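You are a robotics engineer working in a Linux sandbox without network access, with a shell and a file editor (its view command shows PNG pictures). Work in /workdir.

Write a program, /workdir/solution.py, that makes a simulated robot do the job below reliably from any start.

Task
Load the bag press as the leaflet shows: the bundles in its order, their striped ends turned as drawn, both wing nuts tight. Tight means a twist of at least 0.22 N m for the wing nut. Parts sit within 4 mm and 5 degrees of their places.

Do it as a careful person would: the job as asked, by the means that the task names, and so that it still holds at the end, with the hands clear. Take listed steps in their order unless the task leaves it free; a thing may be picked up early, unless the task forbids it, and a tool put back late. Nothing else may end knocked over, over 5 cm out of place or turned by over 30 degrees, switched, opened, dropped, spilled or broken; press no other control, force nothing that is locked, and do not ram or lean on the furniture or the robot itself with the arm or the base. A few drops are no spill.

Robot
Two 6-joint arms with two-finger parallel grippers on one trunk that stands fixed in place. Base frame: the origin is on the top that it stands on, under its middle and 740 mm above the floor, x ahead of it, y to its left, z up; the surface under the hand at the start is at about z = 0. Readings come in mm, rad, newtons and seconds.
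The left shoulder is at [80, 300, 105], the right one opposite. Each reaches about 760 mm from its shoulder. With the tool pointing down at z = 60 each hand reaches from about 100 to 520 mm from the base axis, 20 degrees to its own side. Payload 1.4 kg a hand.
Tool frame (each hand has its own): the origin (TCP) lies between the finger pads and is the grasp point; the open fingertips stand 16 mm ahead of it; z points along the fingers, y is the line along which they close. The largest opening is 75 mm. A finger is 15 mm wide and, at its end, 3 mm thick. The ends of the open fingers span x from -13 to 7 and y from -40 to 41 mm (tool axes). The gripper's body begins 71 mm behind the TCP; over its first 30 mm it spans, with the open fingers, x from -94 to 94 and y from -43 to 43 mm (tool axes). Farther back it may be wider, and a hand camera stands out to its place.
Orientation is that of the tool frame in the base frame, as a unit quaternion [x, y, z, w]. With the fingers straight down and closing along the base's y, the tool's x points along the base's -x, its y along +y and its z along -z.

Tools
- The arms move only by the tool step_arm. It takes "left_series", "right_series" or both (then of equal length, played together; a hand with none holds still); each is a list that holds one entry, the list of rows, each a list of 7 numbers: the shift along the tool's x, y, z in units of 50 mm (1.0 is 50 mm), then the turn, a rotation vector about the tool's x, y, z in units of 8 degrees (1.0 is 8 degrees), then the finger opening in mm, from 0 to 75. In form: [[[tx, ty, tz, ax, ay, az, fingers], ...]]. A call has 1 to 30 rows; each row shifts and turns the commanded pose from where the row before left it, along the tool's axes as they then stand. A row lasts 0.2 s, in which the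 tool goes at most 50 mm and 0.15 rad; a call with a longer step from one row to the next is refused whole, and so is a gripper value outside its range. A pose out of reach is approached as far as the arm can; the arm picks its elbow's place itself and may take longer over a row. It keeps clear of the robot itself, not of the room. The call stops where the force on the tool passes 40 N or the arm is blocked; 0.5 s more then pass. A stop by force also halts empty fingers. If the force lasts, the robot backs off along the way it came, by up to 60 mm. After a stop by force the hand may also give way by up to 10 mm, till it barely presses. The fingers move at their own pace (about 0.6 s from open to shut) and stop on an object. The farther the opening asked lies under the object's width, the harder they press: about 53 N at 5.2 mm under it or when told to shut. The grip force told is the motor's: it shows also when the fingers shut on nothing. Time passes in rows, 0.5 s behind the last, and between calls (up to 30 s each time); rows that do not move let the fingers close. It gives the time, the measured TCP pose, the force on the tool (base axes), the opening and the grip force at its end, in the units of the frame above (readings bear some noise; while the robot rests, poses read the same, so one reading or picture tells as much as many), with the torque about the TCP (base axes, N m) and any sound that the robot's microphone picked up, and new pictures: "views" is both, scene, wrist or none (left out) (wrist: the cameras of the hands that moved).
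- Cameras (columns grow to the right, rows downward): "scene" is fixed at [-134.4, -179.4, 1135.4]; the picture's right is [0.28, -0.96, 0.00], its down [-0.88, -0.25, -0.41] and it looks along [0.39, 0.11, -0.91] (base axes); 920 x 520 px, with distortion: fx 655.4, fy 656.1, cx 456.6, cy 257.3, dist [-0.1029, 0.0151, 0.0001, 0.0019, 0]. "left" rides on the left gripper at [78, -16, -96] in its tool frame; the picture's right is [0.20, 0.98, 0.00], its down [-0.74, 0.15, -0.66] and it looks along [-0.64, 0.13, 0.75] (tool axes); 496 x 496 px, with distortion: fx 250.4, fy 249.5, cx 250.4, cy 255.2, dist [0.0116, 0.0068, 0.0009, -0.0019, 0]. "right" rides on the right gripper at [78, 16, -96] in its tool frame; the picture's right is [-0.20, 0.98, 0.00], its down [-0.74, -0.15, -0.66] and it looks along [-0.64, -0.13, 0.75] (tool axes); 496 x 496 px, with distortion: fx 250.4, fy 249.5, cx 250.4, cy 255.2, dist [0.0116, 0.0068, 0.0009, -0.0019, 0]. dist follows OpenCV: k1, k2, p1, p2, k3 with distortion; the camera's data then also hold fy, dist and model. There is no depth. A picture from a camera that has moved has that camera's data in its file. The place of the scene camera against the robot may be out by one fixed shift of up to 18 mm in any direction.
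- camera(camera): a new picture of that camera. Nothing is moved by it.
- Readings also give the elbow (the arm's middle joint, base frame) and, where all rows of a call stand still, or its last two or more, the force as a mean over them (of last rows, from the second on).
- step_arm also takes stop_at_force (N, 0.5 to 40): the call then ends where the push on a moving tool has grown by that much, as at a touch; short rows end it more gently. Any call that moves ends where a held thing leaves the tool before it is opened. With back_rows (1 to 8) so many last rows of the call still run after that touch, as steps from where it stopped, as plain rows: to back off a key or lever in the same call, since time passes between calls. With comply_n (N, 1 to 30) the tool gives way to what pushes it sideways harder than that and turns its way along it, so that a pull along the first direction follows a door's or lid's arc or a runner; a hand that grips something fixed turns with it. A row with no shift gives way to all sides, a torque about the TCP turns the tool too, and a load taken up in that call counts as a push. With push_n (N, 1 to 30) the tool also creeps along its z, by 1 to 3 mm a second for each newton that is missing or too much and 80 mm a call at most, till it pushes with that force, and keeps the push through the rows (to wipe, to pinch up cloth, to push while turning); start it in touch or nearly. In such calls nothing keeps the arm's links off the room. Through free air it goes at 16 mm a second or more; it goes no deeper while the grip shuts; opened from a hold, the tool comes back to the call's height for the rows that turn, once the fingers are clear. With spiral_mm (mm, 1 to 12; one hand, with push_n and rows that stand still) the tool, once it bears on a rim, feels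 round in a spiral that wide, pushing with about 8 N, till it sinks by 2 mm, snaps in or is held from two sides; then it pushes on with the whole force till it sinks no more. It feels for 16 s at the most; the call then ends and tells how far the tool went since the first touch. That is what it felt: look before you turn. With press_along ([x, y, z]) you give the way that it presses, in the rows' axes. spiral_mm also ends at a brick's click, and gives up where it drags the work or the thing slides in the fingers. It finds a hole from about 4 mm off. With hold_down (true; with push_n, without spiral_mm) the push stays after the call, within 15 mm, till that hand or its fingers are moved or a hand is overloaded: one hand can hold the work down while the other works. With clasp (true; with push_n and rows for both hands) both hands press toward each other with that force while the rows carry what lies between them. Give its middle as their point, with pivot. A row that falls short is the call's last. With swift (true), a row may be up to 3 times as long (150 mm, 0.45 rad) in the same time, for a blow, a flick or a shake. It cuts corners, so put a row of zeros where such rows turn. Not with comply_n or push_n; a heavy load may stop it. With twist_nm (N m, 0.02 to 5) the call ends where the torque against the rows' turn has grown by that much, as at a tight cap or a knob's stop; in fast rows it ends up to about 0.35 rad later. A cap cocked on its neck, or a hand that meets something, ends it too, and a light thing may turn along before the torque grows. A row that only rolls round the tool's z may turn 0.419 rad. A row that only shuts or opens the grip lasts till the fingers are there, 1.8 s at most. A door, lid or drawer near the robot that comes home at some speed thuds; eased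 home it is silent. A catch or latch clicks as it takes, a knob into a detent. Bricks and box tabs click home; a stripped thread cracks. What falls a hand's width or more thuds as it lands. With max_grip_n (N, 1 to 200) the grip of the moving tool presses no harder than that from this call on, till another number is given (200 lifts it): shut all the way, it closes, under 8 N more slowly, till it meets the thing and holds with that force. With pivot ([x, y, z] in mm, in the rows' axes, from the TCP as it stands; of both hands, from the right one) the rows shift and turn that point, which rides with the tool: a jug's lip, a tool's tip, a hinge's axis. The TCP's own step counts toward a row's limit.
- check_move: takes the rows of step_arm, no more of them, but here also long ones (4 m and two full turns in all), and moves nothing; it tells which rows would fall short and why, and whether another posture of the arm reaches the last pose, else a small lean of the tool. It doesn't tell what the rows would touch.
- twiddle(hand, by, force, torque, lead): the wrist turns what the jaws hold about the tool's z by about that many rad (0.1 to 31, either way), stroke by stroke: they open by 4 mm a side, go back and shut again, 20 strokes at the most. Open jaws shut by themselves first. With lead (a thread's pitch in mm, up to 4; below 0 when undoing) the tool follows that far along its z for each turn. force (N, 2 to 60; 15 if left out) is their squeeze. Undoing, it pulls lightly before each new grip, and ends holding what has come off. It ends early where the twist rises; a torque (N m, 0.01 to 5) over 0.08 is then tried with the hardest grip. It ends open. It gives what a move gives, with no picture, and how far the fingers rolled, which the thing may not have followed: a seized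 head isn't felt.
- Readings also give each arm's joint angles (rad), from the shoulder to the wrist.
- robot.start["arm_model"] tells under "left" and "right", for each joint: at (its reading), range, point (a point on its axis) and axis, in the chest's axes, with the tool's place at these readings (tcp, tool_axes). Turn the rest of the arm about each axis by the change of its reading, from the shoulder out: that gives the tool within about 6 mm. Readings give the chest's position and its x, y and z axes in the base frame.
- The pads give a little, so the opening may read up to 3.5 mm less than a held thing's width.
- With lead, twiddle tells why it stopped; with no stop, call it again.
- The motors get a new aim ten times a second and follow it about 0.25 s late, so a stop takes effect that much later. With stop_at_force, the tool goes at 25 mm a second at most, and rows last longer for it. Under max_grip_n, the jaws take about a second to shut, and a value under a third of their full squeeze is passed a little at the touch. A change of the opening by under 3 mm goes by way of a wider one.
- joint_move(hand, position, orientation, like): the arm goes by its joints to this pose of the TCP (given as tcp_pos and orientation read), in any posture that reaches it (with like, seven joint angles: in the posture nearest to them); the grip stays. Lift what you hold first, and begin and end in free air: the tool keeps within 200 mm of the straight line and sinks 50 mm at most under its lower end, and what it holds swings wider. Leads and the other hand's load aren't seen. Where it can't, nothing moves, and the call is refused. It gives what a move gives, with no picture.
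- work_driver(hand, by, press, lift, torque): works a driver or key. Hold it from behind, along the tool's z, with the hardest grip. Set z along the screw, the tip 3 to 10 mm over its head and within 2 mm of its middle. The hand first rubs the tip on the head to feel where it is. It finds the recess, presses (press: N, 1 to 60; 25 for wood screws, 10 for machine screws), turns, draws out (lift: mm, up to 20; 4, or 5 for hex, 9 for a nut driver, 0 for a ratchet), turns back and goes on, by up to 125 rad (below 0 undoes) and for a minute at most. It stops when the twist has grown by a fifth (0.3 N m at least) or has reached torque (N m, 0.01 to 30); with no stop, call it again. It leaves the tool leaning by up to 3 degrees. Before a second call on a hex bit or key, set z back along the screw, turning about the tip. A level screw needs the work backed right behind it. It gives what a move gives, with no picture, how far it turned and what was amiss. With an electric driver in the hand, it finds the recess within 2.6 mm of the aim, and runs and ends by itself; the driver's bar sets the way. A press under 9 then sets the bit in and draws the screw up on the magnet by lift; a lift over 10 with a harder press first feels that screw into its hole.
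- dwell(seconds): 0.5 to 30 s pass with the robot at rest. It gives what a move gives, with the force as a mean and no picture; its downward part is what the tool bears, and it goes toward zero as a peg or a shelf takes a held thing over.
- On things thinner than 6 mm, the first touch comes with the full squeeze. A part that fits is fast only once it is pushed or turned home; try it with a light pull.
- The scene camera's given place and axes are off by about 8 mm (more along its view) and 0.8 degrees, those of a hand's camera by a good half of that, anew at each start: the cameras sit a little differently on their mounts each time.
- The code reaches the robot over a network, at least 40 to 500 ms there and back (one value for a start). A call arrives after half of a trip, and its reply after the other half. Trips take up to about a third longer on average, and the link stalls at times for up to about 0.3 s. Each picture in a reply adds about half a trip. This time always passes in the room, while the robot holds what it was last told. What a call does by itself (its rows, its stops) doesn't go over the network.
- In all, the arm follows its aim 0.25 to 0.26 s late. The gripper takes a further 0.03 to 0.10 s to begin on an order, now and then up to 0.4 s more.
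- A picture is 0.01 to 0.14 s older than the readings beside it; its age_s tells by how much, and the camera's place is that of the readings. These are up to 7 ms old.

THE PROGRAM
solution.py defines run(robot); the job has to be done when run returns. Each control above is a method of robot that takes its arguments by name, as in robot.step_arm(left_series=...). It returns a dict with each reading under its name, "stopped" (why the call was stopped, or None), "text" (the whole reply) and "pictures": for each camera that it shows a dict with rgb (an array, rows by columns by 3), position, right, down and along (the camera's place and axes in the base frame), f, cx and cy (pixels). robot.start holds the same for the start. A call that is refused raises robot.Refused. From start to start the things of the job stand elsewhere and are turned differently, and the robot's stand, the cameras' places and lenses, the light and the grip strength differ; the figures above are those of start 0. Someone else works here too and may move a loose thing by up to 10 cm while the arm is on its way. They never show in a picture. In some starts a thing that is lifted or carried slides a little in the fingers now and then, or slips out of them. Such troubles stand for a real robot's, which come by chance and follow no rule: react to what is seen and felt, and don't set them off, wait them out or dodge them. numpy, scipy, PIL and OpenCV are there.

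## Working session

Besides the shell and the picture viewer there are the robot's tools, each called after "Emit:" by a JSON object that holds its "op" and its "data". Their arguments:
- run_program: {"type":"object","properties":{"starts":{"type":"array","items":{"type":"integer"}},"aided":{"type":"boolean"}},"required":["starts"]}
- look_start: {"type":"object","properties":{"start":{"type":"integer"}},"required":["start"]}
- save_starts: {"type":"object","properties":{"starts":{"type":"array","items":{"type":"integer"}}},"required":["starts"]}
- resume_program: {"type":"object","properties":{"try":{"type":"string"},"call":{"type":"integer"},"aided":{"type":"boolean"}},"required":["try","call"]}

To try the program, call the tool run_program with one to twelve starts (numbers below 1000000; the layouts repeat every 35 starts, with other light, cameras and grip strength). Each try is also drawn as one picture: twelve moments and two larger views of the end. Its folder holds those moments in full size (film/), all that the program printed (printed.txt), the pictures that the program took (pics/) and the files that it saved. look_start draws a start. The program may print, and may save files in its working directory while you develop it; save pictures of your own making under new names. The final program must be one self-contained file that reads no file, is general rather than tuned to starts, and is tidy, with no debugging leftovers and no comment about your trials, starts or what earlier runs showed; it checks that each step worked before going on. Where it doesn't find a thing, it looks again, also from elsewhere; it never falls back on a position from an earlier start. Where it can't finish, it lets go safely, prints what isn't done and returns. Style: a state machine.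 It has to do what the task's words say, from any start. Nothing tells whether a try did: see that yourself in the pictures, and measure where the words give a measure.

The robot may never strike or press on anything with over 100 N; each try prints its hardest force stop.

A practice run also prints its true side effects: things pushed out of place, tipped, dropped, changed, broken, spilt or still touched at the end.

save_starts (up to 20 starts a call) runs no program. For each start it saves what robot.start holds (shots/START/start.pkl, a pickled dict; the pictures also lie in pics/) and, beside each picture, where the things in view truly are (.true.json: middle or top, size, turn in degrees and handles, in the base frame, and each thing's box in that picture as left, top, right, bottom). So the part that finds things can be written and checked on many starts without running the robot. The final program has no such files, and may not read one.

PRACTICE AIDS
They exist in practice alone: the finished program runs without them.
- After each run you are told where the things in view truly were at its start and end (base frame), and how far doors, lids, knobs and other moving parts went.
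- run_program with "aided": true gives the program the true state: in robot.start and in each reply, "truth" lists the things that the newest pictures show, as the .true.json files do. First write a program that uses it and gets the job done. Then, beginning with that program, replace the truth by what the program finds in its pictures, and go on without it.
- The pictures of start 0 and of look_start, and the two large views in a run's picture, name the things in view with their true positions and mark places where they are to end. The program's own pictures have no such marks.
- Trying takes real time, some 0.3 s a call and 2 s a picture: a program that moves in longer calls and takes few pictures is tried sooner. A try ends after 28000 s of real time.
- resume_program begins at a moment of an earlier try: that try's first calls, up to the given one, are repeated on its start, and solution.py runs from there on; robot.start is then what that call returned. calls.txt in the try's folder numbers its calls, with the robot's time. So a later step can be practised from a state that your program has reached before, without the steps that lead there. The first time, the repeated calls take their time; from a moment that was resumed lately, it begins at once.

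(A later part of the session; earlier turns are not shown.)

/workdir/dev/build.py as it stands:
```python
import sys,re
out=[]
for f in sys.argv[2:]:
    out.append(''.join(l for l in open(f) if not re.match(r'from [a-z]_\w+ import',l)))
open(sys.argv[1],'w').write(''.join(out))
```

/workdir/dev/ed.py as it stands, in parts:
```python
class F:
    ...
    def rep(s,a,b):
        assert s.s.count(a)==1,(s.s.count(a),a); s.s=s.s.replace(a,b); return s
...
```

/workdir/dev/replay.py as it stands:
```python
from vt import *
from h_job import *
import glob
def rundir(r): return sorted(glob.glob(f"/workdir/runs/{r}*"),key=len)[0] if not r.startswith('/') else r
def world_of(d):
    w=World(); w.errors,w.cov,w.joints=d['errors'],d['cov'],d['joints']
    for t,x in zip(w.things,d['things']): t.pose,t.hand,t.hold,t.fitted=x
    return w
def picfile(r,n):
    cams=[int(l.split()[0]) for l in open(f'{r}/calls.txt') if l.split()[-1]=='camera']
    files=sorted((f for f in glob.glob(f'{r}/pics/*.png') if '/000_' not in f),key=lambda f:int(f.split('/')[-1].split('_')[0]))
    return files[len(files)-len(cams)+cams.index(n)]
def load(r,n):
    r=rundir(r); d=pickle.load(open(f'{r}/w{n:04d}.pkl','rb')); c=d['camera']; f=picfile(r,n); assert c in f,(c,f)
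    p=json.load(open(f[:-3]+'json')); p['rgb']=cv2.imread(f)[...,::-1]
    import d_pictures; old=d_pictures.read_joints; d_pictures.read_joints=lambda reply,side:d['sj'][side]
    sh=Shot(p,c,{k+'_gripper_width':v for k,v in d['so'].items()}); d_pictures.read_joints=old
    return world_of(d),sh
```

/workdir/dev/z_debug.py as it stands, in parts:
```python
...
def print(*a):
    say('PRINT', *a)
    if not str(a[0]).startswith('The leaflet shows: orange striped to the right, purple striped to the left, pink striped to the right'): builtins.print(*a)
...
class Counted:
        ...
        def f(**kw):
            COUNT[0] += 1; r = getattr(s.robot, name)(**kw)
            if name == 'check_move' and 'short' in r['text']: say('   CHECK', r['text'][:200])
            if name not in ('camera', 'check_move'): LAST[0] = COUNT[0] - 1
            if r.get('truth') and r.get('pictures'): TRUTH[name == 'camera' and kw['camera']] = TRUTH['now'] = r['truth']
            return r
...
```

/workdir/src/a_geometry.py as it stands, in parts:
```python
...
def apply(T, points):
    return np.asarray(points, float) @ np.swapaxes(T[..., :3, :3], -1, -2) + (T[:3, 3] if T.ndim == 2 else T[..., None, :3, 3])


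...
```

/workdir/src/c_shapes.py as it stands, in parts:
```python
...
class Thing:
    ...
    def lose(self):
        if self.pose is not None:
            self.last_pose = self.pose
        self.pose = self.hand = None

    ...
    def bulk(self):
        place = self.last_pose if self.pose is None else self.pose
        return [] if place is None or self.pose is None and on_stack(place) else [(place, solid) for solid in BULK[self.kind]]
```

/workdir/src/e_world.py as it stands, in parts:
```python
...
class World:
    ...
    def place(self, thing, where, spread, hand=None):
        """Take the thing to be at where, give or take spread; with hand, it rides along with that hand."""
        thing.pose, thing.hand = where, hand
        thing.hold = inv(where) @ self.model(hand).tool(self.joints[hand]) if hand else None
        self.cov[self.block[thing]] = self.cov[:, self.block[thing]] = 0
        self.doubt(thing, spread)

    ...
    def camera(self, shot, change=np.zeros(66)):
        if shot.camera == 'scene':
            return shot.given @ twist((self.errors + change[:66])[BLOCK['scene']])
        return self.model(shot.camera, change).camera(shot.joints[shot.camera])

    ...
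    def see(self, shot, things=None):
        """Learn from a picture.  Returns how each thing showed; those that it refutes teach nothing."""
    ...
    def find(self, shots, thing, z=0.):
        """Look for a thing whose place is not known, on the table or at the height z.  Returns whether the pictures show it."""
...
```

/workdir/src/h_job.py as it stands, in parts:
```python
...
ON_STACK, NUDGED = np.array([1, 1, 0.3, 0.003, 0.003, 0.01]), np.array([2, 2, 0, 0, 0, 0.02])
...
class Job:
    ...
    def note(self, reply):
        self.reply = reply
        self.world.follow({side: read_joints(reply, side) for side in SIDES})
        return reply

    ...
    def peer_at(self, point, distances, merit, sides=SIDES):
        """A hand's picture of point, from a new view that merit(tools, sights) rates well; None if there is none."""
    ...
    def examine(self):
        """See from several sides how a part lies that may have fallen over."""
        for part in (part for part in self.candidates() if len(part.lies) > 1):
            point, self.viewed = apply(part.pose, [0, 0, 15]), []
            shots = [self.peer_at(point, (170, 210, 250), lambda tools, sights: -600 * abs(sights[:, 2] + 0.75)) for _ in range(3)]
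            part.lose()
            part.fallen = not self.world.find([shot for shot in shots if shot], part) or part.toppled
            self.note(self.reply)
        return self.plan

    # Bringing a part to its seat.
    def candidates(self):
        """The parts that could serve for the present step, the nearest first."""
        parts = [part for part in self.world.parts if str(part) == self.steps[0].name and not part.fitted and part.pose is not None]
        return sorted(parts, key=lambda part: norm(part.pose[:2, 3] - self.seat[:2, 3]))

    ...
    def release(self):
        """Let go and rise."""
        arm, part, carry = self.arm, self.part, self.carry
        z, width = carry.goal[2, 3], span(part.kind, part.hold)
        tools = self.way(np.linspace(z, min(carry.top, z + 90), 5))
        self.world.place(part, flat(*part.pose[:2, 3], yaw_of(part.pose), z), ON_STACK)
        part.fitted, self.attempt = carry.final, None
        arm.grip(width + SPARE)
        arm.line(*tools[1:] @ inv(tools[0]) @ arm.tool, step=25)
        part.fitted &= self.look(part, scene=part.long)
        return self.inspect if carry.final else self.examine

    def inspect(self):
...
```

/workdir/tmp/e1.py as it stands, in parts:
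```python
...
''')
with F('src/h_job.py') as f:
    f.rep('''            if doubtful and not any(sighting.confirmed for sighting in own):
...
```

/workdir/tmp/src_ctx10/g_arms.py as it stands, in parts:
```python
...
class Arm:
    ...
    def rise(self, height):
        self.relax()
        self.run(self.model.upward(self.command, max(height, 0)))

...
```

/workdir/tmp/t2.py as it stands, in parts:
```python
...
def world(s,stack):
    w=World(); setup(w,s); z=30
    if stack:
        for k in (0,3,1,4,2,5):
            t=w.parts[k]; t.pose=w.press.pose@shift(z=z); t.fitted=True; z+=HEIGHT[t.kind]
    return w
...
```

```bash
cd /workdir && grep -n "^[A-Z_]* [0-9]\|find\|PRINT" runs/049_start2059/out.txt | awk -F: '$1>640' | head -40 | cut -c1-150; sed -n 140,337p src/f_planning.py
```

```text
642:SEARCH 522 t 723.4 cpu 63 
645:   find washer 1 None
646:EXAMINE 524 t 726.1 cpu 63 
647:PLAN 524 t 726.1 cpu 63 
648:APPROACH 524 t 726.1 cpu 64 washer [190.6  34.9   0. ] rel [ 71.  -86.8  -0.1  -0.    0.  -87.3]
652:DESCEND 528 t 734.5 cpu 64 washer [190.5  35.5   0. ] rel [ 70.3 -86.9  -0.1  -0.    0.  -87.3]
659:TAKE 534 t 740.0 cpu 64 washer [190.7  35.2   0. ] rel [ 70.6 -86.8  -0.1  -0.    0.  -87.3]
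663:BRING 537 t 743.8 cpu 64 washer [191.7  33.9  52.2] rel [ 72.  -85.8  52.1   0.2  -0.1 -87.2]
668:THREAD 542 t 754.7 cpu 65 washer [268.8 223.3 182.9] rel [-114.3   -1.5  182.9    0.3    0.3  159.2]
683:LOWER 556 t 769.7 cpu 66 washer [270.3 223.7 162.2] rel [-114.6   -0.   162.1    0.    -0.1  159.2]
685:RELEASE 557 t 771.9 cpu 66 washer [271.  223.8 156.9] rel [-114.7    0.7  156.9   -0.1   -0.7  159.3]
689:INSPECT 560 t 775.4 cpu 66 washer [270.8 224.  156.2] rel [-115.     0.5  156.2    0.     0.   159.3]
690:NEXT_STEP 560 t 775.4 cpu 66 washer [270.8 224.  156.2] rel [-115.     0.5  156.2    0.     0.   159.3]
691:EXAMINE 560 t 775.4 cpu 66 
692:PLAN 560 t 775.4 cpu 66 
693:SEARCH 560 t 775.4 cpu 66 
696:   find washer 1 None
700:   find washer 1 [155.5 267.5]
701:EXAMINE 565 t 787.3 cpu 67 
702:   find washer 0 None
703:PLAN 565 t 787.3 cpu 67 
704:SEARCH 565 t 787.3 cpu 67 
707:   find washer 1 None
710:   find washer 1 [155.5 267.6]
711:EXAMINE 569 t 800.6 cpu 68 
712:   find washer 0 None
713:PLAN 569 t 800.6 cpu 69 
714:SEARCH 569 t 800.6 cpu 69 
717:   find washer 1 None
720:   find washer 1 [155.3 267.3]
721:EXAMINE 573 t 813.9 cpu 70 
722:   find washer 0 None
723:PLAN 573 t 813.9 cpu 70 
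724:SEARCH 573 t 813.9 cpu 70 
727:   find washer 1 None
730:   find washer 1 [155.5 267.7]
731:EXAMINE 577 t 827.4 cpu 71 
732:   find washer 0 None
733:PLAN 577 t 827.4 cpu 71 
734:SEARCH 577 t 827.4 cpu 71 
                if all(free(i, j) for i, j in zip(path, path[1:])):
                    return nodes[path[1:]]
        return None

    def way_off(self, part, opening):
        """The sideways shift that frees a part, just gripped, from what lies close beside it or over it."""
        distances = np.arange(0, 49, 6.)
        shifts = shift(*(distances[:, None, None] * circle(1, n=12)).reshape(-1, 2).T)
        poses = shift(z=8) @ shifts @ part.pose
        q = self.model.joints(shift(z=[[0], [HOVER - 8]]) @ poses @ part.hold)
        gaps = np.array([np.minimum(self.clearance(np.nan_to_num(q[0]), opening, support='stack'), 7)]
                        + [separation(poses, BULK[part.kind][0], U, obstacle, 7) for _, U, obstacle in self.obstacles])
        no_closer = (gaps >= np.minimum(gaps[:, :1], 3) - 0.5).all(0) & (slack(q).min(0) > 0.02)
        passable = np.logical_and.accumulate(no_closer.reshape(len(distances), -1)).ravel()
        merit = gaps.min(0) + 10 * (gaps.min(0) > 0) - norm(shifts[:, :2, 3]) / 5
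        return shifts[np.where(passable, merit, -np.inf).argmax()]

    def views(self, point, distances):
        """Free postures in which the hand's camera has point in plain sight."""
        yaw, tilt, roll, distance = grid(ANY_TURN[::2], np.arange(-10, 61, 10) * DEG, [-0.3, 0, 0.3], distances).T
        sight = CAMERA[self.side][:3, 3] + distance[:, None] * [-0.3, 0, 0.954]
        tools = aim(point, yaw, tilt, roll) @ shift(*-sight.T)
        q = self.model.joints(tools)
        q = q[(slack(q) > LOOSE_JOINT) & (abs(tools[:, :2, 3]) < ROOM_TO_LOOK).all(1)]
        q = q[self.clearance(q, OPEN) >= 2 * ROOMY - 1] if len(q) else q
        eyes, free = self.model.camera(q)[:, :3, 3], np.ones(len(q), bool)
        for _, T, solid in self.obstacles:
            if solid.distance(apply(inv(T), point)) > 1:
                free &= ~solid.hides(apply(inv(T), point), apply(inv(T), eyes))
        return q[free]


class Carry:
    """One part's journey: by which hand, held how, to which pose, and whether that is its seat.
    Near the rods' tops the part may be rolled about its length."""

    def __init__(self, space, hold, goal, roll=0., final=True):
        self.side, self.press, self.hold, self.roll, self.final = space.side, space.press, hold, roll, final
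        self.place, self.top = inv(self.press.pose) @ goal if final else goal, free_height(goal)

    @property
    def goal(self):
        return self.press.pose @ self.place if self.final else self.place

    def at(self, heights):
        """The part's poses with its underside at these heights over its goal."""
        return way_in(self.goal, self.roll, heights) @ self.goal


def way_in(goal, roll, heights):
    """The shifts of goal that bring it to these heights."""
    heights = np.asarray(heights, float)
    rolls = roll * np.clip(1 - (ENTRY - heights) / (6 * abs(roll) / DEG + 1), 0, 1)
    return goal @ shift(z=heights - goal[2, 3]) @ spin(0, rolls) @ inv(goal)


def ways_to_seat(space, kind, seat, holds):
    """For each hold: its quality at the seat and the best carry with it."""
    goals = seat @ spin(2, ANY_TURN if kind == 'nut' else SAME_TURNS[kind])
    middle = max(ENTRY - 48, seat[2, 3])
    heights = np.unique(np.r_[np.linspace(seat[2, 3], middle, 4), np.linspace(middle, ENTRY, 5)])
    best = [(0., None)] * len(holds)
    for roll in np.array([0, 4, -4, 7, -7, 10, -10] if kind in LONG else [0]) * DEG:
        quality = space.rate(goals[:, None] @ holds, way_in(seat, roll, heights), span(kind, holds) + SPARE, 'stack')
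        quality *= 1 - 3.5 * abs(roll)
        if kind == 'nut':
            quality = np.minimum(quality, 0.25 + 0.75 * np.min([np.roll(quality, k, 0) for k in range(8)], 0))
        merit = quality + 0.01 * sum(np.roll(quality, k, 0) for k in range(-3, 4)) * (quality > 0)
        for k, i in enumerate(merit.argmax(0)):
            if quality[i, k] > best[k][0]:
                best[k] = quality[i, k], Carry(space, holds[k], goals[i], roll * np.sign(goals[i, :3, 0] @ seat[:3, 0]))
        if quality.max() > 0.6:
            break
    return best


def ways_to_take(space, kind, places, holds):
    """The quality of each hold on a part at each of places, and the turn of the part's frame that gives it."""
    turns = spin(2, SAME_TURNS[kind][::3 if len(places) > 1 and LENGTH[kind] < 50 else 1])
    quality = space.rate((places[:, None] @ turns)[:, :, None] @ holds, shift(z=[0, HOVER]), span(kind, holds) + SPARE,
                         'stack' if on_stack(places[0]) else 'table')
    merit = quality + 0.01 * sum(np.roll(quality, k, 1) for k in range(-3, 4)) * (quality > 0)
    return quality.max(1), turns[merit.argmax(1)]


def free_spots(space, kind, is_bare):
    """Poses on the bare table, not too far from the press, where a part has room all round."""
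    yaws = np.arange(0, 360 if kind == 'bundle' else 180 if LENGTH[kind] > 50 else 1, 20) * DEG
    spots = flat(*grid(np.arange(110, 540, 35), np.arange(-560, 561, 35), yaws).T)
    cover = grid(np.linspace(-1, 1, 9) * (LENGTH[kind] / 2 + 12), np.array([-1, 0, 1]) * (WIDTH[kind] / 2 + 15), [0])
    spots = spots[is_bare(apply(spots, cover)).all(1) & (abs(spots[:, 1, 3] - space.press.pose[1, 3]) < 520)]
    return spots[space.room(kind, spots) > 20]


def plan_carry(spaces, part, seat, is_bare):
    """The best carry that brings the part to its seat, or else to a spot from where it can go there; or None."""
    if part.toppled:
        return None if part.on_edge else plan_righting(spaces, part, is_bare)
    holds, faults = grasps(part.kind)
    takes, puts, options = [], [], []
    for side, space in spaces.items():
        (at_start,), (turns,) = ways_to_take(space, part.kind, part.pose[None], holds)
        at_seat = ways_to_seat(space, part.kind, seat, holds)
        for hold, fault, take, turn, (put, carry) in zip(holds, faults, at_start, turns, at_seat):
            if take:
                takes.append((take - 0.3 * fault, side, turn @ hold))
            if put:
                puts.append((put - 0.3 * fault, side, hold))
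            if take and put:
                options.append((min(take, put) + 0.3 * put - 0.3 * fault,
                                Carry(space, turn @ hold, carry.goal @ inv(turn), carry.roll * turn[0, 0])))
    if max([score for score, _, _ in takes], default=0) < 0.3:
        holds, faults = awkward_grasps(part.kind)
        for side, space in spaces.items():
            (at_start,), (turns,) = ways_to_take(space, part.kind, part.pose[None], holds)
            takes += [(take - 0.3 * fault, side, turn @ hold) for hold, fault, take, turn in zip(holds, faults, at_start, turns) if take]
    if takes and puts and max([score for score, _ in options], default=0) < 0.5 * max(score for score, _, _ in puts):
        options += detours(spaces, part, takes, puts, is_bare)
    return max(options, key=lambda option: option[0])[1] if options else None


def detours(spaces, part, takes, puts, is_bare):
    """Carries to a spot on the table, by one of takes, from where one of puts reaches the seat."""
    def best_few(items):
        items = sorted(items, key=lambda item: -item[0])
        return [item for side in SIDES for facing in (-1, 1)
                for item in [item for item in items if item[1] == side and item[2][0, 0] * facing >= 0][:2]]

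    spots = free_spots(spaces['left'], part.kind, is_bare)
    onward = np.zeros(len(spots))
    for score, side, hold in best_few(puts) if len(spots) else []:
        onward = np.maximum(onward, ways_to_take(spaces[side], part.kind, spots, hold[None])[0][:, 0] * score)
    spots, onward, options = spots[onward > 0], onward[onward > 0], []
    for score, side, hold in best_few(takes) if len(spots) else []:
        (quality, turns) = (array[:, 0] for array in ways_to_take(spaces[side], part.kind, spots, hold[None]))
        merit = quality * onward * score - norm(spots[:, :2, 3] - part.pose[:2, 3]) / 5000
        k = np.where(quality > 0, merit, -1).argmax()
        if quality[k]:
            options.append((0.5 * merit[k], Carry(spaces[side], hold, spots[k] @ turns[k], final=False)))
    return options


def plan_righting(spaces, part, is_bare):
    """The carry that sets a toppled part down as nearly upright as a hand can tilt it; or None.
    Its goal is a spot where that hand can tilt far both ways, should the part fall back."""
    under = flat(*apply(part.pose, [0, 0, 16])[:2], yaw_of(part.pose) - 90 * DEG)
    turn, tilt = grid(HALF_TURN, np.arange(-28, 56, 4) * DEG).T
    holds = inv(part.pose) @ under @ spin(2, turn) @ grasp(2.5, tilt)
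    spots, options = np.concatenate(free_spots(spaces['left'], 'nut', is_bare)[:, None] @ spin(2, HALF_TURN)), []
    way, opening = shift(z=[0, HOVER]), span(part.kind, holds[0]) + SPARE
    for space in spaces.values():
        take = space.rate(part.pose @ holds, way, opening, 'table')
        handy = space.rate(spots[:, None] @ grasp(2.5, np.array([-24, 44]) * DEG), way, opening, 'table').min(1)
        handy = spots[np.argsort(norm(spots[:, :3, 3] - under[:3, 3]) - 2000 * handy)[:10]]
        for lean, turn in grid(np.array([10, 20, 30, 45, 60, 90, 115]) * DEG, HALF_TURN):
            leaning = spin(2, turn) @ spin(1, lean - lean_of(part.pose)) @ inv(under) @ part.pose
            goals = handy @ shift(z=-min(apply(leaning, solid.corners)[:, 2].min() for solid in part.looks)) @ leaning
            quality = np.minimum(take, space.rate(goals[:, None] @ holds, way, opening, 'table'))
            if quality.any():
                spot, hold = np.unravel_index(quality.argmax(), quality.shape)
                options.append((0.5 * quality.max() - lean ** 2, Carry(space, holds[hold], goals[spot], final=False)))
    return max(options, key=lambda option: option[0])[1] if options else None


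def plan_drag(spaces, part, is_bare):
    """How shut fingertips can draw a part by its top to a free spot, or tip it off its edge:
    the hand, its pose on the part and the shift; or None."""
    body, best = apply(part.pose, part.looks[0].corners), (0,)
    middle, (yaw, tilt) = body.mean(0) * [1, 1, 0], grid(ANY_TURN, np.arange(-20, 48, 4) * DEG).T
    if part.on_edge:
        ways, ahead, height = np.outer(pair(34), part.pose[:3, 2]), -26, 27.
    else:
        ways = sorted(free_spots(spaces['left'], 'washer', is_bare)[:, :3, 3] - middle, key=norm)[:6]
        ahead, height = 8 * (part.kind == 'washer'), body[:, 2].max()
    for way in ways:
        tools = shift(*middle + ahead * unit(way)) @ spin(2, yaw) @ grasp(height, tilt)
        for side, space in spaces.items():
            merit = space.rate(tools, shift(*np.array([HOVER * UP, 0 * way, way / 2, way]).T), 0, 'table') * (1 - 0.5 * abs(tilt))
            merit *= space.room('washer', shift(*middle + way)[None]).clip(2)
            if merit.max() > best[0]:
                best = merit.max(), side, inv(part.pose) @ tools[merit.argmax()], way
    return best[1:] or None


def plan_strokes(spaces, nut):
    """How to turn a nut on its rod the farthest at a time: the hand, its tilt, and its least and greatest yaw."""
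    yaws, tilts, best = np.arange(-180, 180, 5) * DEG, np.arange(2, 46, 3) * DEG, (0,)
    tools = flat(*nut.pose[:2, 3], yaws, NUT_HOME) @ grasp(HUB_TIPS + 0 * tilts, tilts)[:, None]
    way = shift(z=[0, nut.pose[2, 3] - NUT_HOME + WING_TIPS - HUB_TIPS])
    for side, space in spaces.items():
        free = np.minimum(*(space.rate(tools, way, opening, 'stack') for opening in (WIDTH['nut'], AROUND_WINGS))) > 0.45
        for (tilt, row), first in itertools.product(zip(tilts, free), range(len(yaws))):
            count = np.argmin(np.r_[np.roll(row, -first), False])
            if count > best[0]:
                best = count, side, tilt, yaws[first], yaws[first] + (count - 1) * 5 * DEG
    return best[1:] if best[0] > 12 else None
```

```bash
cd /workdir && cat > tmp/e2.py <<'EOF'
import sys; sys.path.insert(0,'dev')
from ed import F
with F('src/h_job.py') as f:
    f.rep('''        """See from several sides how a part lies that may have fallen over."""
        for part in (part for part in self.candidates() if len(part.lies) > 1):
            point, self.viewed = apply(part.pose, [0, 0, 15]), []
            shots = [self.peer_at(point, (170, 210, 250), lambda tools, sights: -600 * abs(sights[:, 2] + 0.75)) for _ in range(3)]
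            part.lose()
            part.fallen = not self.world.find([shot for shot in shots if shot], part) or part.toppled
            self.note(self.reply)
        return self.plan
''','''        """See from several sides how a part lies that may have fallen over.  If it does not show, the next search passes over
        that place.  Where no view is to be had, or the searches keep leading there, their result stands."""
        def slanting(tools, sights):
            return -600 * abs(sights[:, 2] + 0.75)

        for part in (part for part in self.candidates() if len(part.lies) > 1):
            point, self.viewed = apply(part.pose, [0, 0, 15]), []
            shots = [self.peer_at(point, (170, 210, 250), slanting) or self.peer_at(point, (300, 360, 420), slanting) for _ in range(3)]
            part.lose()
            if self.world.find([shot for shot in shots if shot], part):
                part.fallen = part.toppled
            elif any(shots) and self.visits['search'] < 3:
                self.world.ignored += part.bulk()
            else:
                self.world.place(part, part.last_pose, NUDGED)
            self.note(self.reply)
        return self.plan
''')
    f.rep('''        """Let go and rise."""
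        arm, part, carry''','''        """Let go and rise.  A long part that was put back after a setback is looked for anew."""
        arm, part, carry''')
    f.rep('''        return self.inspect if carry.final else self.examine
''','''        if part.long and not carry.final and self.visits['recover']:
            part.lose()
            return self.search
        return self.inspect if carry.final else self.examine
''')
EOF
python tmp/e2.py; cat dev/fakeall.sh; cat dev/mk.sh; (bash dev/fakeall.sh > tmp/fakeall.out 2>&1 &) ; sleep 1; cat src/g_arms.py
```

```text
export OMP_NUM_THREADS=1; cd /workdir
python dev/fake.py $(seq 0 2 34) > tmp/f0.txt 2>&1 &
python dev/fake.py $(seq 1 2 34) > tmp/f1.txt 2>&1; wait; sort -n tmp/f0.txt tmp/f1.txt
#!/bin/bash
# mk.sh [final | resume RUN/sNNNN.pkl [extra.py] | extra.py]: build solution.py
cd /workdir
if [ "$1" = final ]; then python dev/build.py solution.py src/[a-h]_*.py
elif [ "$1" = resume ]; then
python - "$2" > tmp/resume.py <<'P'
import sys,base64,zlib,re
print('RESUME = (%d, %r)' % (int(re.search(r's(\d+)\.pkl',sys.argv[1])[1]), base64.b64encode(zlib.compress(open(sys.argv[1],'rb').read())).decode()))
P
python dev/build.py solution.py src/[a-h]_*.py dev/z_debug.py tmp/resume.py "${@:3}"
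else python dev/build.py solution.py src/[a-h]_*.py dev/z_debug.py "$@"; fi
python -m py_compile solution.py && wc -l solution.py
from f_planning import *
# ------------------------------------------------------------------------------------------
# Moving an arm.
# ------------------------------------------------------------------------------------------

FRICTION_LAG = np.array([4, 8, 8, 10, 8, 10]) / 1000
ROW_UNITS = np.repeat([50., 8 * DEG], 3)


class Setback(Exception):
    """Something did not go as planned."""


class Arm:
    """Moves one hand to true poses.  The rows are steps from the last command, so that command is tracked here."""

    def __init__(self, job, side):
        self.job, self.side = job, side
        self.command, self.opening = self.joints, OPEN

    def reading(self, name):
        return self.job.reply[f'{self.side}_{name}']

    @property
    def joints(self):
        return read_joints(self.job.reply, self.side)

    @property
    def model(self):
        return self.job.world.model(self.side)

    @property
    def tool(self):
        return self.model.tool(self.joints)

    @property
    def load(self):
        return next((part for part in self.job.world.parts if part.hand == self.side), None)

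    def rows(self, postures):
        """The rows that lead from the command through the postures, as few as may be."""
        if not slack(np.array(postures)).min() > -0.01:
            raise Setback('a pose is out of reach')
        path = [self.command]
        for goal in postures:
            fine = links(np.linspace(path[-1], goal, 11))[-1]
            steps = inv(fine[:-1]) @ fine[1:]
            speed = np.maximum(norm(steps[:, :3, 3]) / 44, Rotation.from_matrix(steps[:, :3, :3]).magnitude() / 0.135)
            path += [*np.linspace(path[-1], goal, int(10 * speed.max()) + 2)[1:]]
        poses = links(np.array(path))[-1]
        return [(untwist(step) / ROW_UNITS).tolist() + [self.opening] for step in inv(poses[:-1]) @ poses[1:]]

    def may_reach(self, goal):
        """Whether the robot, which keeps clear of its own body, would let the tool go straight to goal."""
        rows = self.rows(self.model.joints(between(self.tool, goal, 15)))
        return 'fall short' not in self.job.robot.check_move(**{self.side + '_series': [rows]})['text']

    def run(self, postures, **options):
        """Pass through the postures.  Only a twist that was asked for may stop the call."""
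        rows = self.rows(postures)
        for first in range(0, len(rows), 30):
            reply = self.job.note(self.job.robot.step_arm(**{self.side + '_series': [rows[first:first + 30]]}, **options))
            if reply['stopped']:
                break
        self.command = postures[-1]
        if reply['stopped'] or np.greater(gap(*links(np.array([self.command, self.joints]))[-1]), (25, 0.2)).any():
            self.command = self.joints
            if not (reply['stopped'] and 'twist_nm' in options):
                raise Setback(reply['stopped'] or 'the arm fell short')
        return reply

    def relax(self):
        """In free air the command lies no farther from the joints than their friction allows."""
        self.command = np.clip(self.command, self.joints - FRICTION_LAG, self.joints + FRICTION_LAG)

    def grip(self, opening):
        if opening != self.opening:
            self.opening = float(opening)
            self.run([self.command] * 4)

    def swing(self, *route):
        """Go straight by the joints from posture to posture, pausing at each."""
        self.relax()
        self.run(np.repeat(route, 2, 0))

    def travel(self, goal):
        """Go to the posture goal, round whatever is in the way."""
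        if not slack(goal) > 0:
            raise Setback('a pose is out of reach')
        space = Space(self.job.world, self.side)
        for leeway in (1., 4.):
            route = space.route(self.joints, goal, self.reading('gripper_width'), self.load, leeway)
            if route is not None:
                return self.swing(*route)
        raise Setback('there is no free way')

    def line(self, *poses, step=15., **options):
        """Go straight from pose to pose."""
        self.relax()
        poses = [self.model.tool(self.command), *poses]
        self.run(self.model.joints(np.vstack([between(A, B, step) for A, B in zip(poses, poses[1:])])), **options)

    def rise(self, height):
        self.relax()
        self.run(self.model.upward(self.command, max(height, 0)))

    def creep(self, poses, within=0.5):
        """Come to the first pose and go on through the others, making up at each for the joints' lag."""
        self.relax()
        goals = self.model.joints(poses)
        for _ in range(6):
            if gap(self.tool, poses[0])[0] < within:
                break
            self.nudge(goals[0] - self.joints)
        for before, goal in zip(goals, goals[1:]):
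            self.nudge(goal - before + 0.6 * (before - self.joints))

    def nudge(self, change):
        rows = int(np.nan_to_num(sweep(change)) / 6) + 1
        self.run(np.linspace(self.command, self.command + change, rows + 1)[[*range(1, rows + 1), rows]])

    def shove(self, motions, **options):
        """Apply each of motions, given in the base frame, to the command as it stands, whatever the hand presses on."""
        return self.run(self.model.joints(motions @ self.model.tool(self.command)), **options)
```

```bash
cd /workdir && cat src/d_pictures.py; sleep 170; cat tmp/fakeall.out | cut -c1-120
```

```text
from c_shapes import *
# ------------------------------------------------------------------------------------------
# Pictures.  Each pixel gets one of TONES by its log(red / green), log(blue / green) and brightness.
# ------------------------------------------------------------------------------------------

TABLE_RGB = np.float32([95, 115, 101])


def chroma(rgb, blur):
    smooth = cv2.GaussianBlur(rgb, (0, 0), blur) + 2
    return np.log(smooth[..., 0] / smooth[..., 1]), np.log(smooth[..., 2] / smooth[..., 1]), smooth.mean(2)


class Shot:
    """One picture, balanced on the table's green, with the arms' readings beside it."""

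    def __init__(self, picture, camera, reply):
        self.camera, self.dist = camera, np.array(picture['dist'], float)
        self.focal, self.centre = np.array([picture['f'], picture['fy']]), np.array([picture['cx'], picture['cy']])
        axes = np.array([picture['right'], picture['down'], picture['along']]).T
        self.given = pose(Rotation.from_matrix(axes).as_matrix(), picture['position'])
        self.joints = {side: read_joints(reply, side) for side in SIDES}
        self.opening = {side: reply[side + '_gripper_width'] for side in SIDES}
        rgb = np.float32(picture['rgb'])
        red, blue, light = chroma(rgb, 1.)
        green = (red + blue < -0.22) & (red < -0.07) & (blue > -0.4) & (light > 30)
        self.rgb = rgb * (TABLE_RGB / np.median(rgb[green], 0)) if green.sum() > 500 else rgb
        self.size = np.array(rgb.shape[1::-1])
        red, blue, light = chroma(self.rgb, 0.8)
        light = np.log(light)
        misfit = [np.min([(red - a) ** 2 + 0.5 * (blue - b) ** 2 + 0.03 * (light - np.float32(np.log(c))) ** 2 for a, b, c in samples], 0)
                  for samples in TONES.values()]
        self.tones = (1 << np.argmin(misfit, 0)).astype(np.uint16)
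        self.tones[[0, -1]] = self.tones[:, [0, -1]] = 0

    def project(self, points):
        """Pixels of points given in the camera's frame."""
        x, y = (np.clip(points[..., k] / points[..., 2].clip(1e-3), -1.3, 1.3) for k in (0, 1))
        k1, k2, p1, p2, k3 = self.dist
        r = x * x + y * y
        scale = 1 + r * (k1 + r * (k2 + r * k3)) + 2 * (p1 * y + p2 * x)
        return np.stack([x * scale + p2 * r, y * scale + p1 * r], -1) * self.focal + self.centre

    def rays(self, pixels):
        flat_pixels = cv2.undistortPoints(((pixels - self.centre) / self.focal)[:, None], np.eye(3), self.dist)[:, 0]
        return np.c_[flat_pixels, np.ones(len(pixels))]

    def shows(self, points, border=5):
        pixels = self.project(points)
        return (points[..., 2] > 15) & (pixels > border).all(-1) & (pixels < self.size - border - 1).all(-1)

    def tone(self, pixels):
        """The tones at pixels; 0 outside the picture."""
        index = (pixels + 0.5).astype(int).clip(0, self.size - 1)
        return self.tones[index[..., 1], index[..., 0]]

    def colour(self, pixels):
        return cv2.remap(self.rgb, np.float32(pixels), None, cv2.INTER_LINEAR, borderMode=cv2.BORDER_REPLICATE)

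    def find_edges(self, pixels, normals, tones, reach):
        """How far out along each normal lies an edge with the given tones on its inner side; NaN for none."""
        steps = int(2 * min(2.5 * reach.max(), 30)) + 4
        offsets = np.arange(-steps, steps + 1) / 2
        line = pixels[:, None] + offsets[:, None] * normals[:, None]
        aside = normals[:, None, ::-1] * [1, -1]
        profile = sum(self.colour(line + k * aside) for k in (-1, 0, 1)) / 3
        contrast = norm(profile[:, 6:-2] - profile[:, 2:-6])
        seen, light, tones = self.tone(line), profile.sum(2), tones[:, None]
        inner, outer = seen[:, :-8], seen[:, 8:]
        darker = light[:, :-8] < 0.8 * light[:, 8:]
        fits = (inner & np.where(tones & WOOD, WOOD | TONE['brass'], tones) > 0) & (outer & tones == 0)
        fits |= (tones & TONE['black'] > 0) & (inner == TONE['grey']) & (outer & PLAIN == 0)
        fits |= (tones & TONE['darker'] > 0) & darker & ((inner & tones > 0) | (tones == TONE['darker']))
        fits |= (tones & TONE['shiny'] > 0) & (inner != TONE['table']) & ~(darker & (outer == TONE['table']))
        fits &= (inner > 0) & (outer > 0) & (contrast > 10) & (abs(offsets[4:-4]) < 2.5 * reach[:, None])
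        merit = (fits * np.minimum(contrast, 50) * np.exp(-0.5 * (offsets[4:-4] / reach[:, None]) ** 2))[:, 1:-1]
        before, here, after = contrast[:, :-2], contrast[:, 1:-1], contrast[:, 2:]
        merit *= (here >= before) & (here >= after)
        best = np.arange(len(pixels)), merit.argmax(1)
        fine = 0.25 * (before - after)[best] / np.minimum((before - 2 * here + after)[best], -1e-6)
        return np.where(merit[best] > 0, offsets[5:-5][best[1]] + fine, np.nan)


0  [Setback in survey: the left camera does not agree with the rest] * [Not done: the whole job]  t154 cpu0 (28.0, 'surv
1  [Setback in survey: the left camera does not agree with the rest] * [Not done: the whole job]  t147 cpu0 (28.0, 'surv
2  [Setback in survey: the left camera does not agree with the rest] * [Not done: the whole job]  t154 cpu0 (28.0, 'surv
3  [Setback in survey: the left camera does not agree with the rest] * [Not done: the whole job]  t152 cpu0 (28.0, 'surv
4  [Setback in survey: the left camera does not agree with the rest] * [Not done: the whole job]  t154 cpu0 (28.0, 'surv
5  [Setback in survey: the left camera does not agree with the rest] * [Not done: the whole job]  t173 cpu0 (28.0, 'surv
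6  [Setback in survey: the left camera does not agree with the rest] * [Not done: the whole job]  t148 cpu0 (28.0, 'surv
7  [Setback in survey: the left camera does not agree with the rest] * [Not done: the whole job]  t154 cpu0 (28.0, 'surv
8  [Setback in survey: the left camera does not agree with the rest] * [Not done: the whole job]  t154 cpu0 (28.0, 'surv
9  [Setback in survey: the left camera does not agree with the rest] * [Not done: the whole job]  t154 cpu0 (28.0, 'surv
10  [Setback in survey: the left camera does not agree with the rest] * [Not done: the whole job]  t173 cpu0 (28.0, 'sur
11  [Setback in survey: the left camera does not agree with the rest] * [Not done: the whole job]  t154 cpu0 (28.0, 'sur
12  [Setback in survey: the left camera does not agree with the rest] * [Not done: the whole job]  t154 cpu0 (28.0, 'sur
13  [Setback in survey: the left camera does not agree with the rest] * [Not done: the whole job]  t154 cpu0 (28.0, 'sur
14  [Setback in survey: the left camera does not agree with the rest] * [Not done: the whole job]  t156 cpu0 (28.0, 'sur
15  [Setback in survey: the left camera does not agree with the rest] * [Not done: the whole job]  t154 cpu0 (28.0, 'sur
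16  [Setback in survey: the left camera does not agree with the rest] * [Not done: the whole job]  t149 cpu0 (28.0, 'sur
17  [Setback in survey: the left camera does not agree with the rest] * [Not done: the whole job]  t154 cpu0 (28.0, 'sur
18  [Setback in survey: the left camera does not agree with the rest] * [Not done: the whole job]  t154 cpu0 (28.0, 'sur
19  [Setback in survey: the left camera does not agree with the rest] * [Not done: the whole job]  t173 cpu0 (28.0, 'sur
20  [Setback in survey: the left camera does not agree with the rest] * [Not done: the whole job]  t154 cpu0 (28.0, 'sur
21  [Setback in survey: the left camera does not agree with the rest] * [Not done: the whole job]  t154 cpu0 (28.0, 'sur
22  [Setback in survey: the left camera does not agree with the rest] * [Not done: the whole job]  t154 cpu0 (28.0, 'sur
23  [Setback in survey: the left camera does not agree with the rest] * [Not done: the whole job]  t154 cpu0 (28.0, 'sur
24  [Setback in survey: the left camera does not agree with the rest] * [Not done: the whole job]  t173 cpu0 (28.0, 'sur
25  [Setback in survey: the left camera does not agree with the rest] * [Not done: the whole job]  t154 cpu0 (28.0, 'sur
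26  [Setback in survey: the left camera does not agree with the rest] * [Not done: the whole job]  t154 cpu0 (28.0, 'sur
27  [Setback in survey: the left camera does not agree with the rest] * [Not done: the whole job]  t154 cpu0 (28.0, 'sur
28  [Setback in survey: the left camera does not agree with the rest] * [Not done: the whole job]  t140 cpu0 (28.0, 'sur
29  [Setback in survey: the left camera does not agree with the rest] * [Not done: the whole job]  t158 cpu0 (28.0, 'sur
30  [Setback in survey: the left camera does not agree with the rest] * [Not done: the whole job]  t154 cpu0 (28.0, 'sur
31  [Setback in survey: the left camera does not agree with the rest] * [Not done: the whole job]  t154 cpu0 (28.0, 'sur
32  [Setback in survey: the left camera does not agree with the rest] * [Not done: the whole job]  t154 cpu0 (28.0, 'sur
33  [Setback in survey: the left camera does not agree with the rest] * [Not done: the whole job]  t154 cpu0 (28.0, 'sur
34  [Setback in survey: the left camera does not agree with the rest] * [Not done: the whole job]  t154 cpu0 (28.0, 'sur
```

```bash
cd /workdir && grep -n "Sighting\|def see\|def find\|World\." dev/fake.py | cut -c1-260; diff tmp/src_ctx10/h_job.py src/h_job.py | head -30; ls -la dev/fake.py tmp/f0.txt
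```

```text
44:    World.see=lambda w,shot,things=None:dict.fromkeys(w.things,Sighting(100,1,0)); World.find_mount=lambda *a:None; World.tell_ends=lambda *a:None
116c116,117
<             if doubtful and not any(sighting.confirmed for sighting in own):
---
>             moved = any(sighting.shifted for sighting in own)
>             if doubtful and not moved and not any(sighting.confirmed for sighting in own):
118,120c119,122
<                 if not any(world.see(shot, [part])[part].likely for shot in shots):
<                     part.lose()
<                     world.find(shots, part)
---
>                 moved = not any(world.see(shot, [part])[part].likely for shot in shots)
>             if moved:
>                 part.lose()
>                 world.find(shots, part)
262c264,268
<         """See from several sides how a part lies that may have fallen over."""
---
>         """See from several sides how a part lies that may have fallen over.  If it does not show, the next search passes over
>         that place.  Where no view is to be had, or the searches keep leading there, their result stands."""
>         def slanting(tools, sights):
>             return -600 * abs(sights[:, 2] + 0.75)
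> 
265c271
<             shots = [self.peer_at(point, (170, 210, 250), lambda tools, sights: -600 * abs(sights[:, 2] + 0.75)) for _ in range(3)]
---
>             shots = [self.peer_at(point, (170, 210, 250), slanting) or self.peer_at(point, (300, 360, 420), slanting) for _ in range(3)]
267c273,278
<             part.fallen = not self.world.find([shot for shot in shots if shot], part) or part.toppled
---
>             if self.world.find([shot for shot in shots if shot], part):
-rw-r--r-- 1 agent agent 4046 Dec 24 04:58 dev/fake.py
-rw-r--r-- 1 agent agent 2407 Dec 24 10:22 tmp/f0.txt
```

```bash
cd /workdir && sed -i 's/Sighting(100,1,0)/Sighting(100,100,0)/' dev/fake.py && diff <(sed -n '/^class Sighting/,/^class World/p' runs/049_start2030/solution.py) <(sed -n '/^class Sighting/,/^class World/p' src/e_world.py); diff <(sed -n '/length = norm(tangents).clip/,/def search/p' runs/049_start2030/solution.py | head -12) <(sed -n '/length = norm(tangents).clip/,/def search/p' src/e_world.py | head -12); OMP_NUM_THREADS=1 timeout 100 python dev/fake.py 0 | cut -c1-150 & OMP_NUM_THREADS=1 timeout 100 python dev/fake.py 29 | cut -c1-150; wait
```

```text
2,3c2,3
<     """How a thing showed: the length of outline in view, in pixels, the share of it that was found,
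<     and the share where the table showed instead."""
---
>     """How a thing showed: the length of outline in view, in pixels, how much of it was found, and where the table showed instead.
>     The edges across a long part are also counted by themselves, as only they tell whether it has shifted lengthwise."""
5,9c5,10
<     def __init__(self, length=0., found=0., bare=0.):
<         self.length, self.found, self.bare = length, found, bare
<         self.confirmed = bool(length > 20 and found > 0.5 and bare < 0.12)
<         self.refuted = bool(length > 20 and bare > 0.2)
<         self.likely = bool(length > 20 and found > 0.3 and not self.refuted)
---
>     def __init__(self, length=0., found=0., bare=0., across=0., astray=0.):
>         self.length, self.found, self.bare = length, found / (length + 1e-9), bare / (length + 1e-9)
>         self.shifted = bool(across > 15 and astray > 0.6 * across)
>         self.refuted = bool(length > 20 and self.bare > 0.2)
>         self.confirmed = bool(length > 20 and self.found > 0.5 and self.bare < 0.12 and not self.refuted)
>         self.likely = bool(length > 20 and self.found > 0.3 and not self.refuted)
4,5c4,8
<         sums = [np.bincount(owner, length * share, len(things)) for share in (1, found, bare & ~found)]
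<         return change, (cov + cov.T) / 2, [Sighting(total, a / (total + 1e-9), b / (total + 1e-9)) for total, a, b in zip(*sums)]
---
>         across = np.array([thing.long for thing in things])[owner] & (abs(along[:, 0]) < 0.5 * norm(along))
>         overrun = shot.tone(pixels + 2 * normals) & np.where(tones & WOOD, WOOD | TONE['brass'], tones & ~TONE['black']) > 0
>         shares = 1, found, bare & ~found, across, across & ~found & (overrun | bare)
>         sums = [np.bincount(owner, length * share, len(things)) for share in shares]
>         return change, (cov + cov.T) / 2, [Sighting(*counts) for counts in zip(*sums)]
29 v4/3  L L lL R lL R L L lL L L L n18 n18 .  t1095 cpu12 (9.1, 'lower', 'orange bundle')
0 v4/4  L R lL R lL R L L L R L R n18 n18 .  t1118 cpu13 (9.1, 'lower', 'orange bundle')
```

```bash
cd /workdir && sed -i 's/ and self.bare < 0.12 and not self.refuted)/ and self.bare < 0.12)/' src/e_world.py && cat > dev/x35.py <<'EOF'
from replay import *
import os,re
tot=0
for r in sorted(glob.glob('/workdir/runs/049_*'))[int(sys.argv[1])::2]:
    if r.endswith('2030'): continue
    ns=[int(m[1]) for l in open(r+'/out.txt') if (m:=re.match(r'\s+see (\d+) (\w+)',l))]
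    ns=[n for n in ns if 55<n<420][::2]; hits=[]
    for n in ns:
        w,sh=load(r,n)
        loose=[p for p in w.parts if p.long and p.pose is not None and not (p.hand or p.fitted)]
        if not loose: continue
        g=w.see(sh); tot+=1
        hits+=[(n,sh.camera[0],str(p)[:4],'R' if g[p].refuted else 'c' if g[p].confirmed else '?') for p in loose if g[p].shifted]
    print(r[-4:],len(ns),*[f'{a}{b}:{c}{d}' for a,b,c,d in hits],flush=True)
EOF
cd dev; export OMP_NUM_THREADS=1; timeout 200 python x35.py 0 & timeout 200 python x35.py 1; wait
```

```text
2032 60
2034 61
2035 61
2037 60
2039 64
2040 62
2050 58
2047 62
2059 63
2053 59 366s:beamR
2062 61 343s:beamR 351r:beamR 355s:beamR 363r:beamc
```

```bash
cd /workdir && bash dev/mk.sh && cp -r src tmp/src_ctx12a
```

```text
2143 solution.py
```

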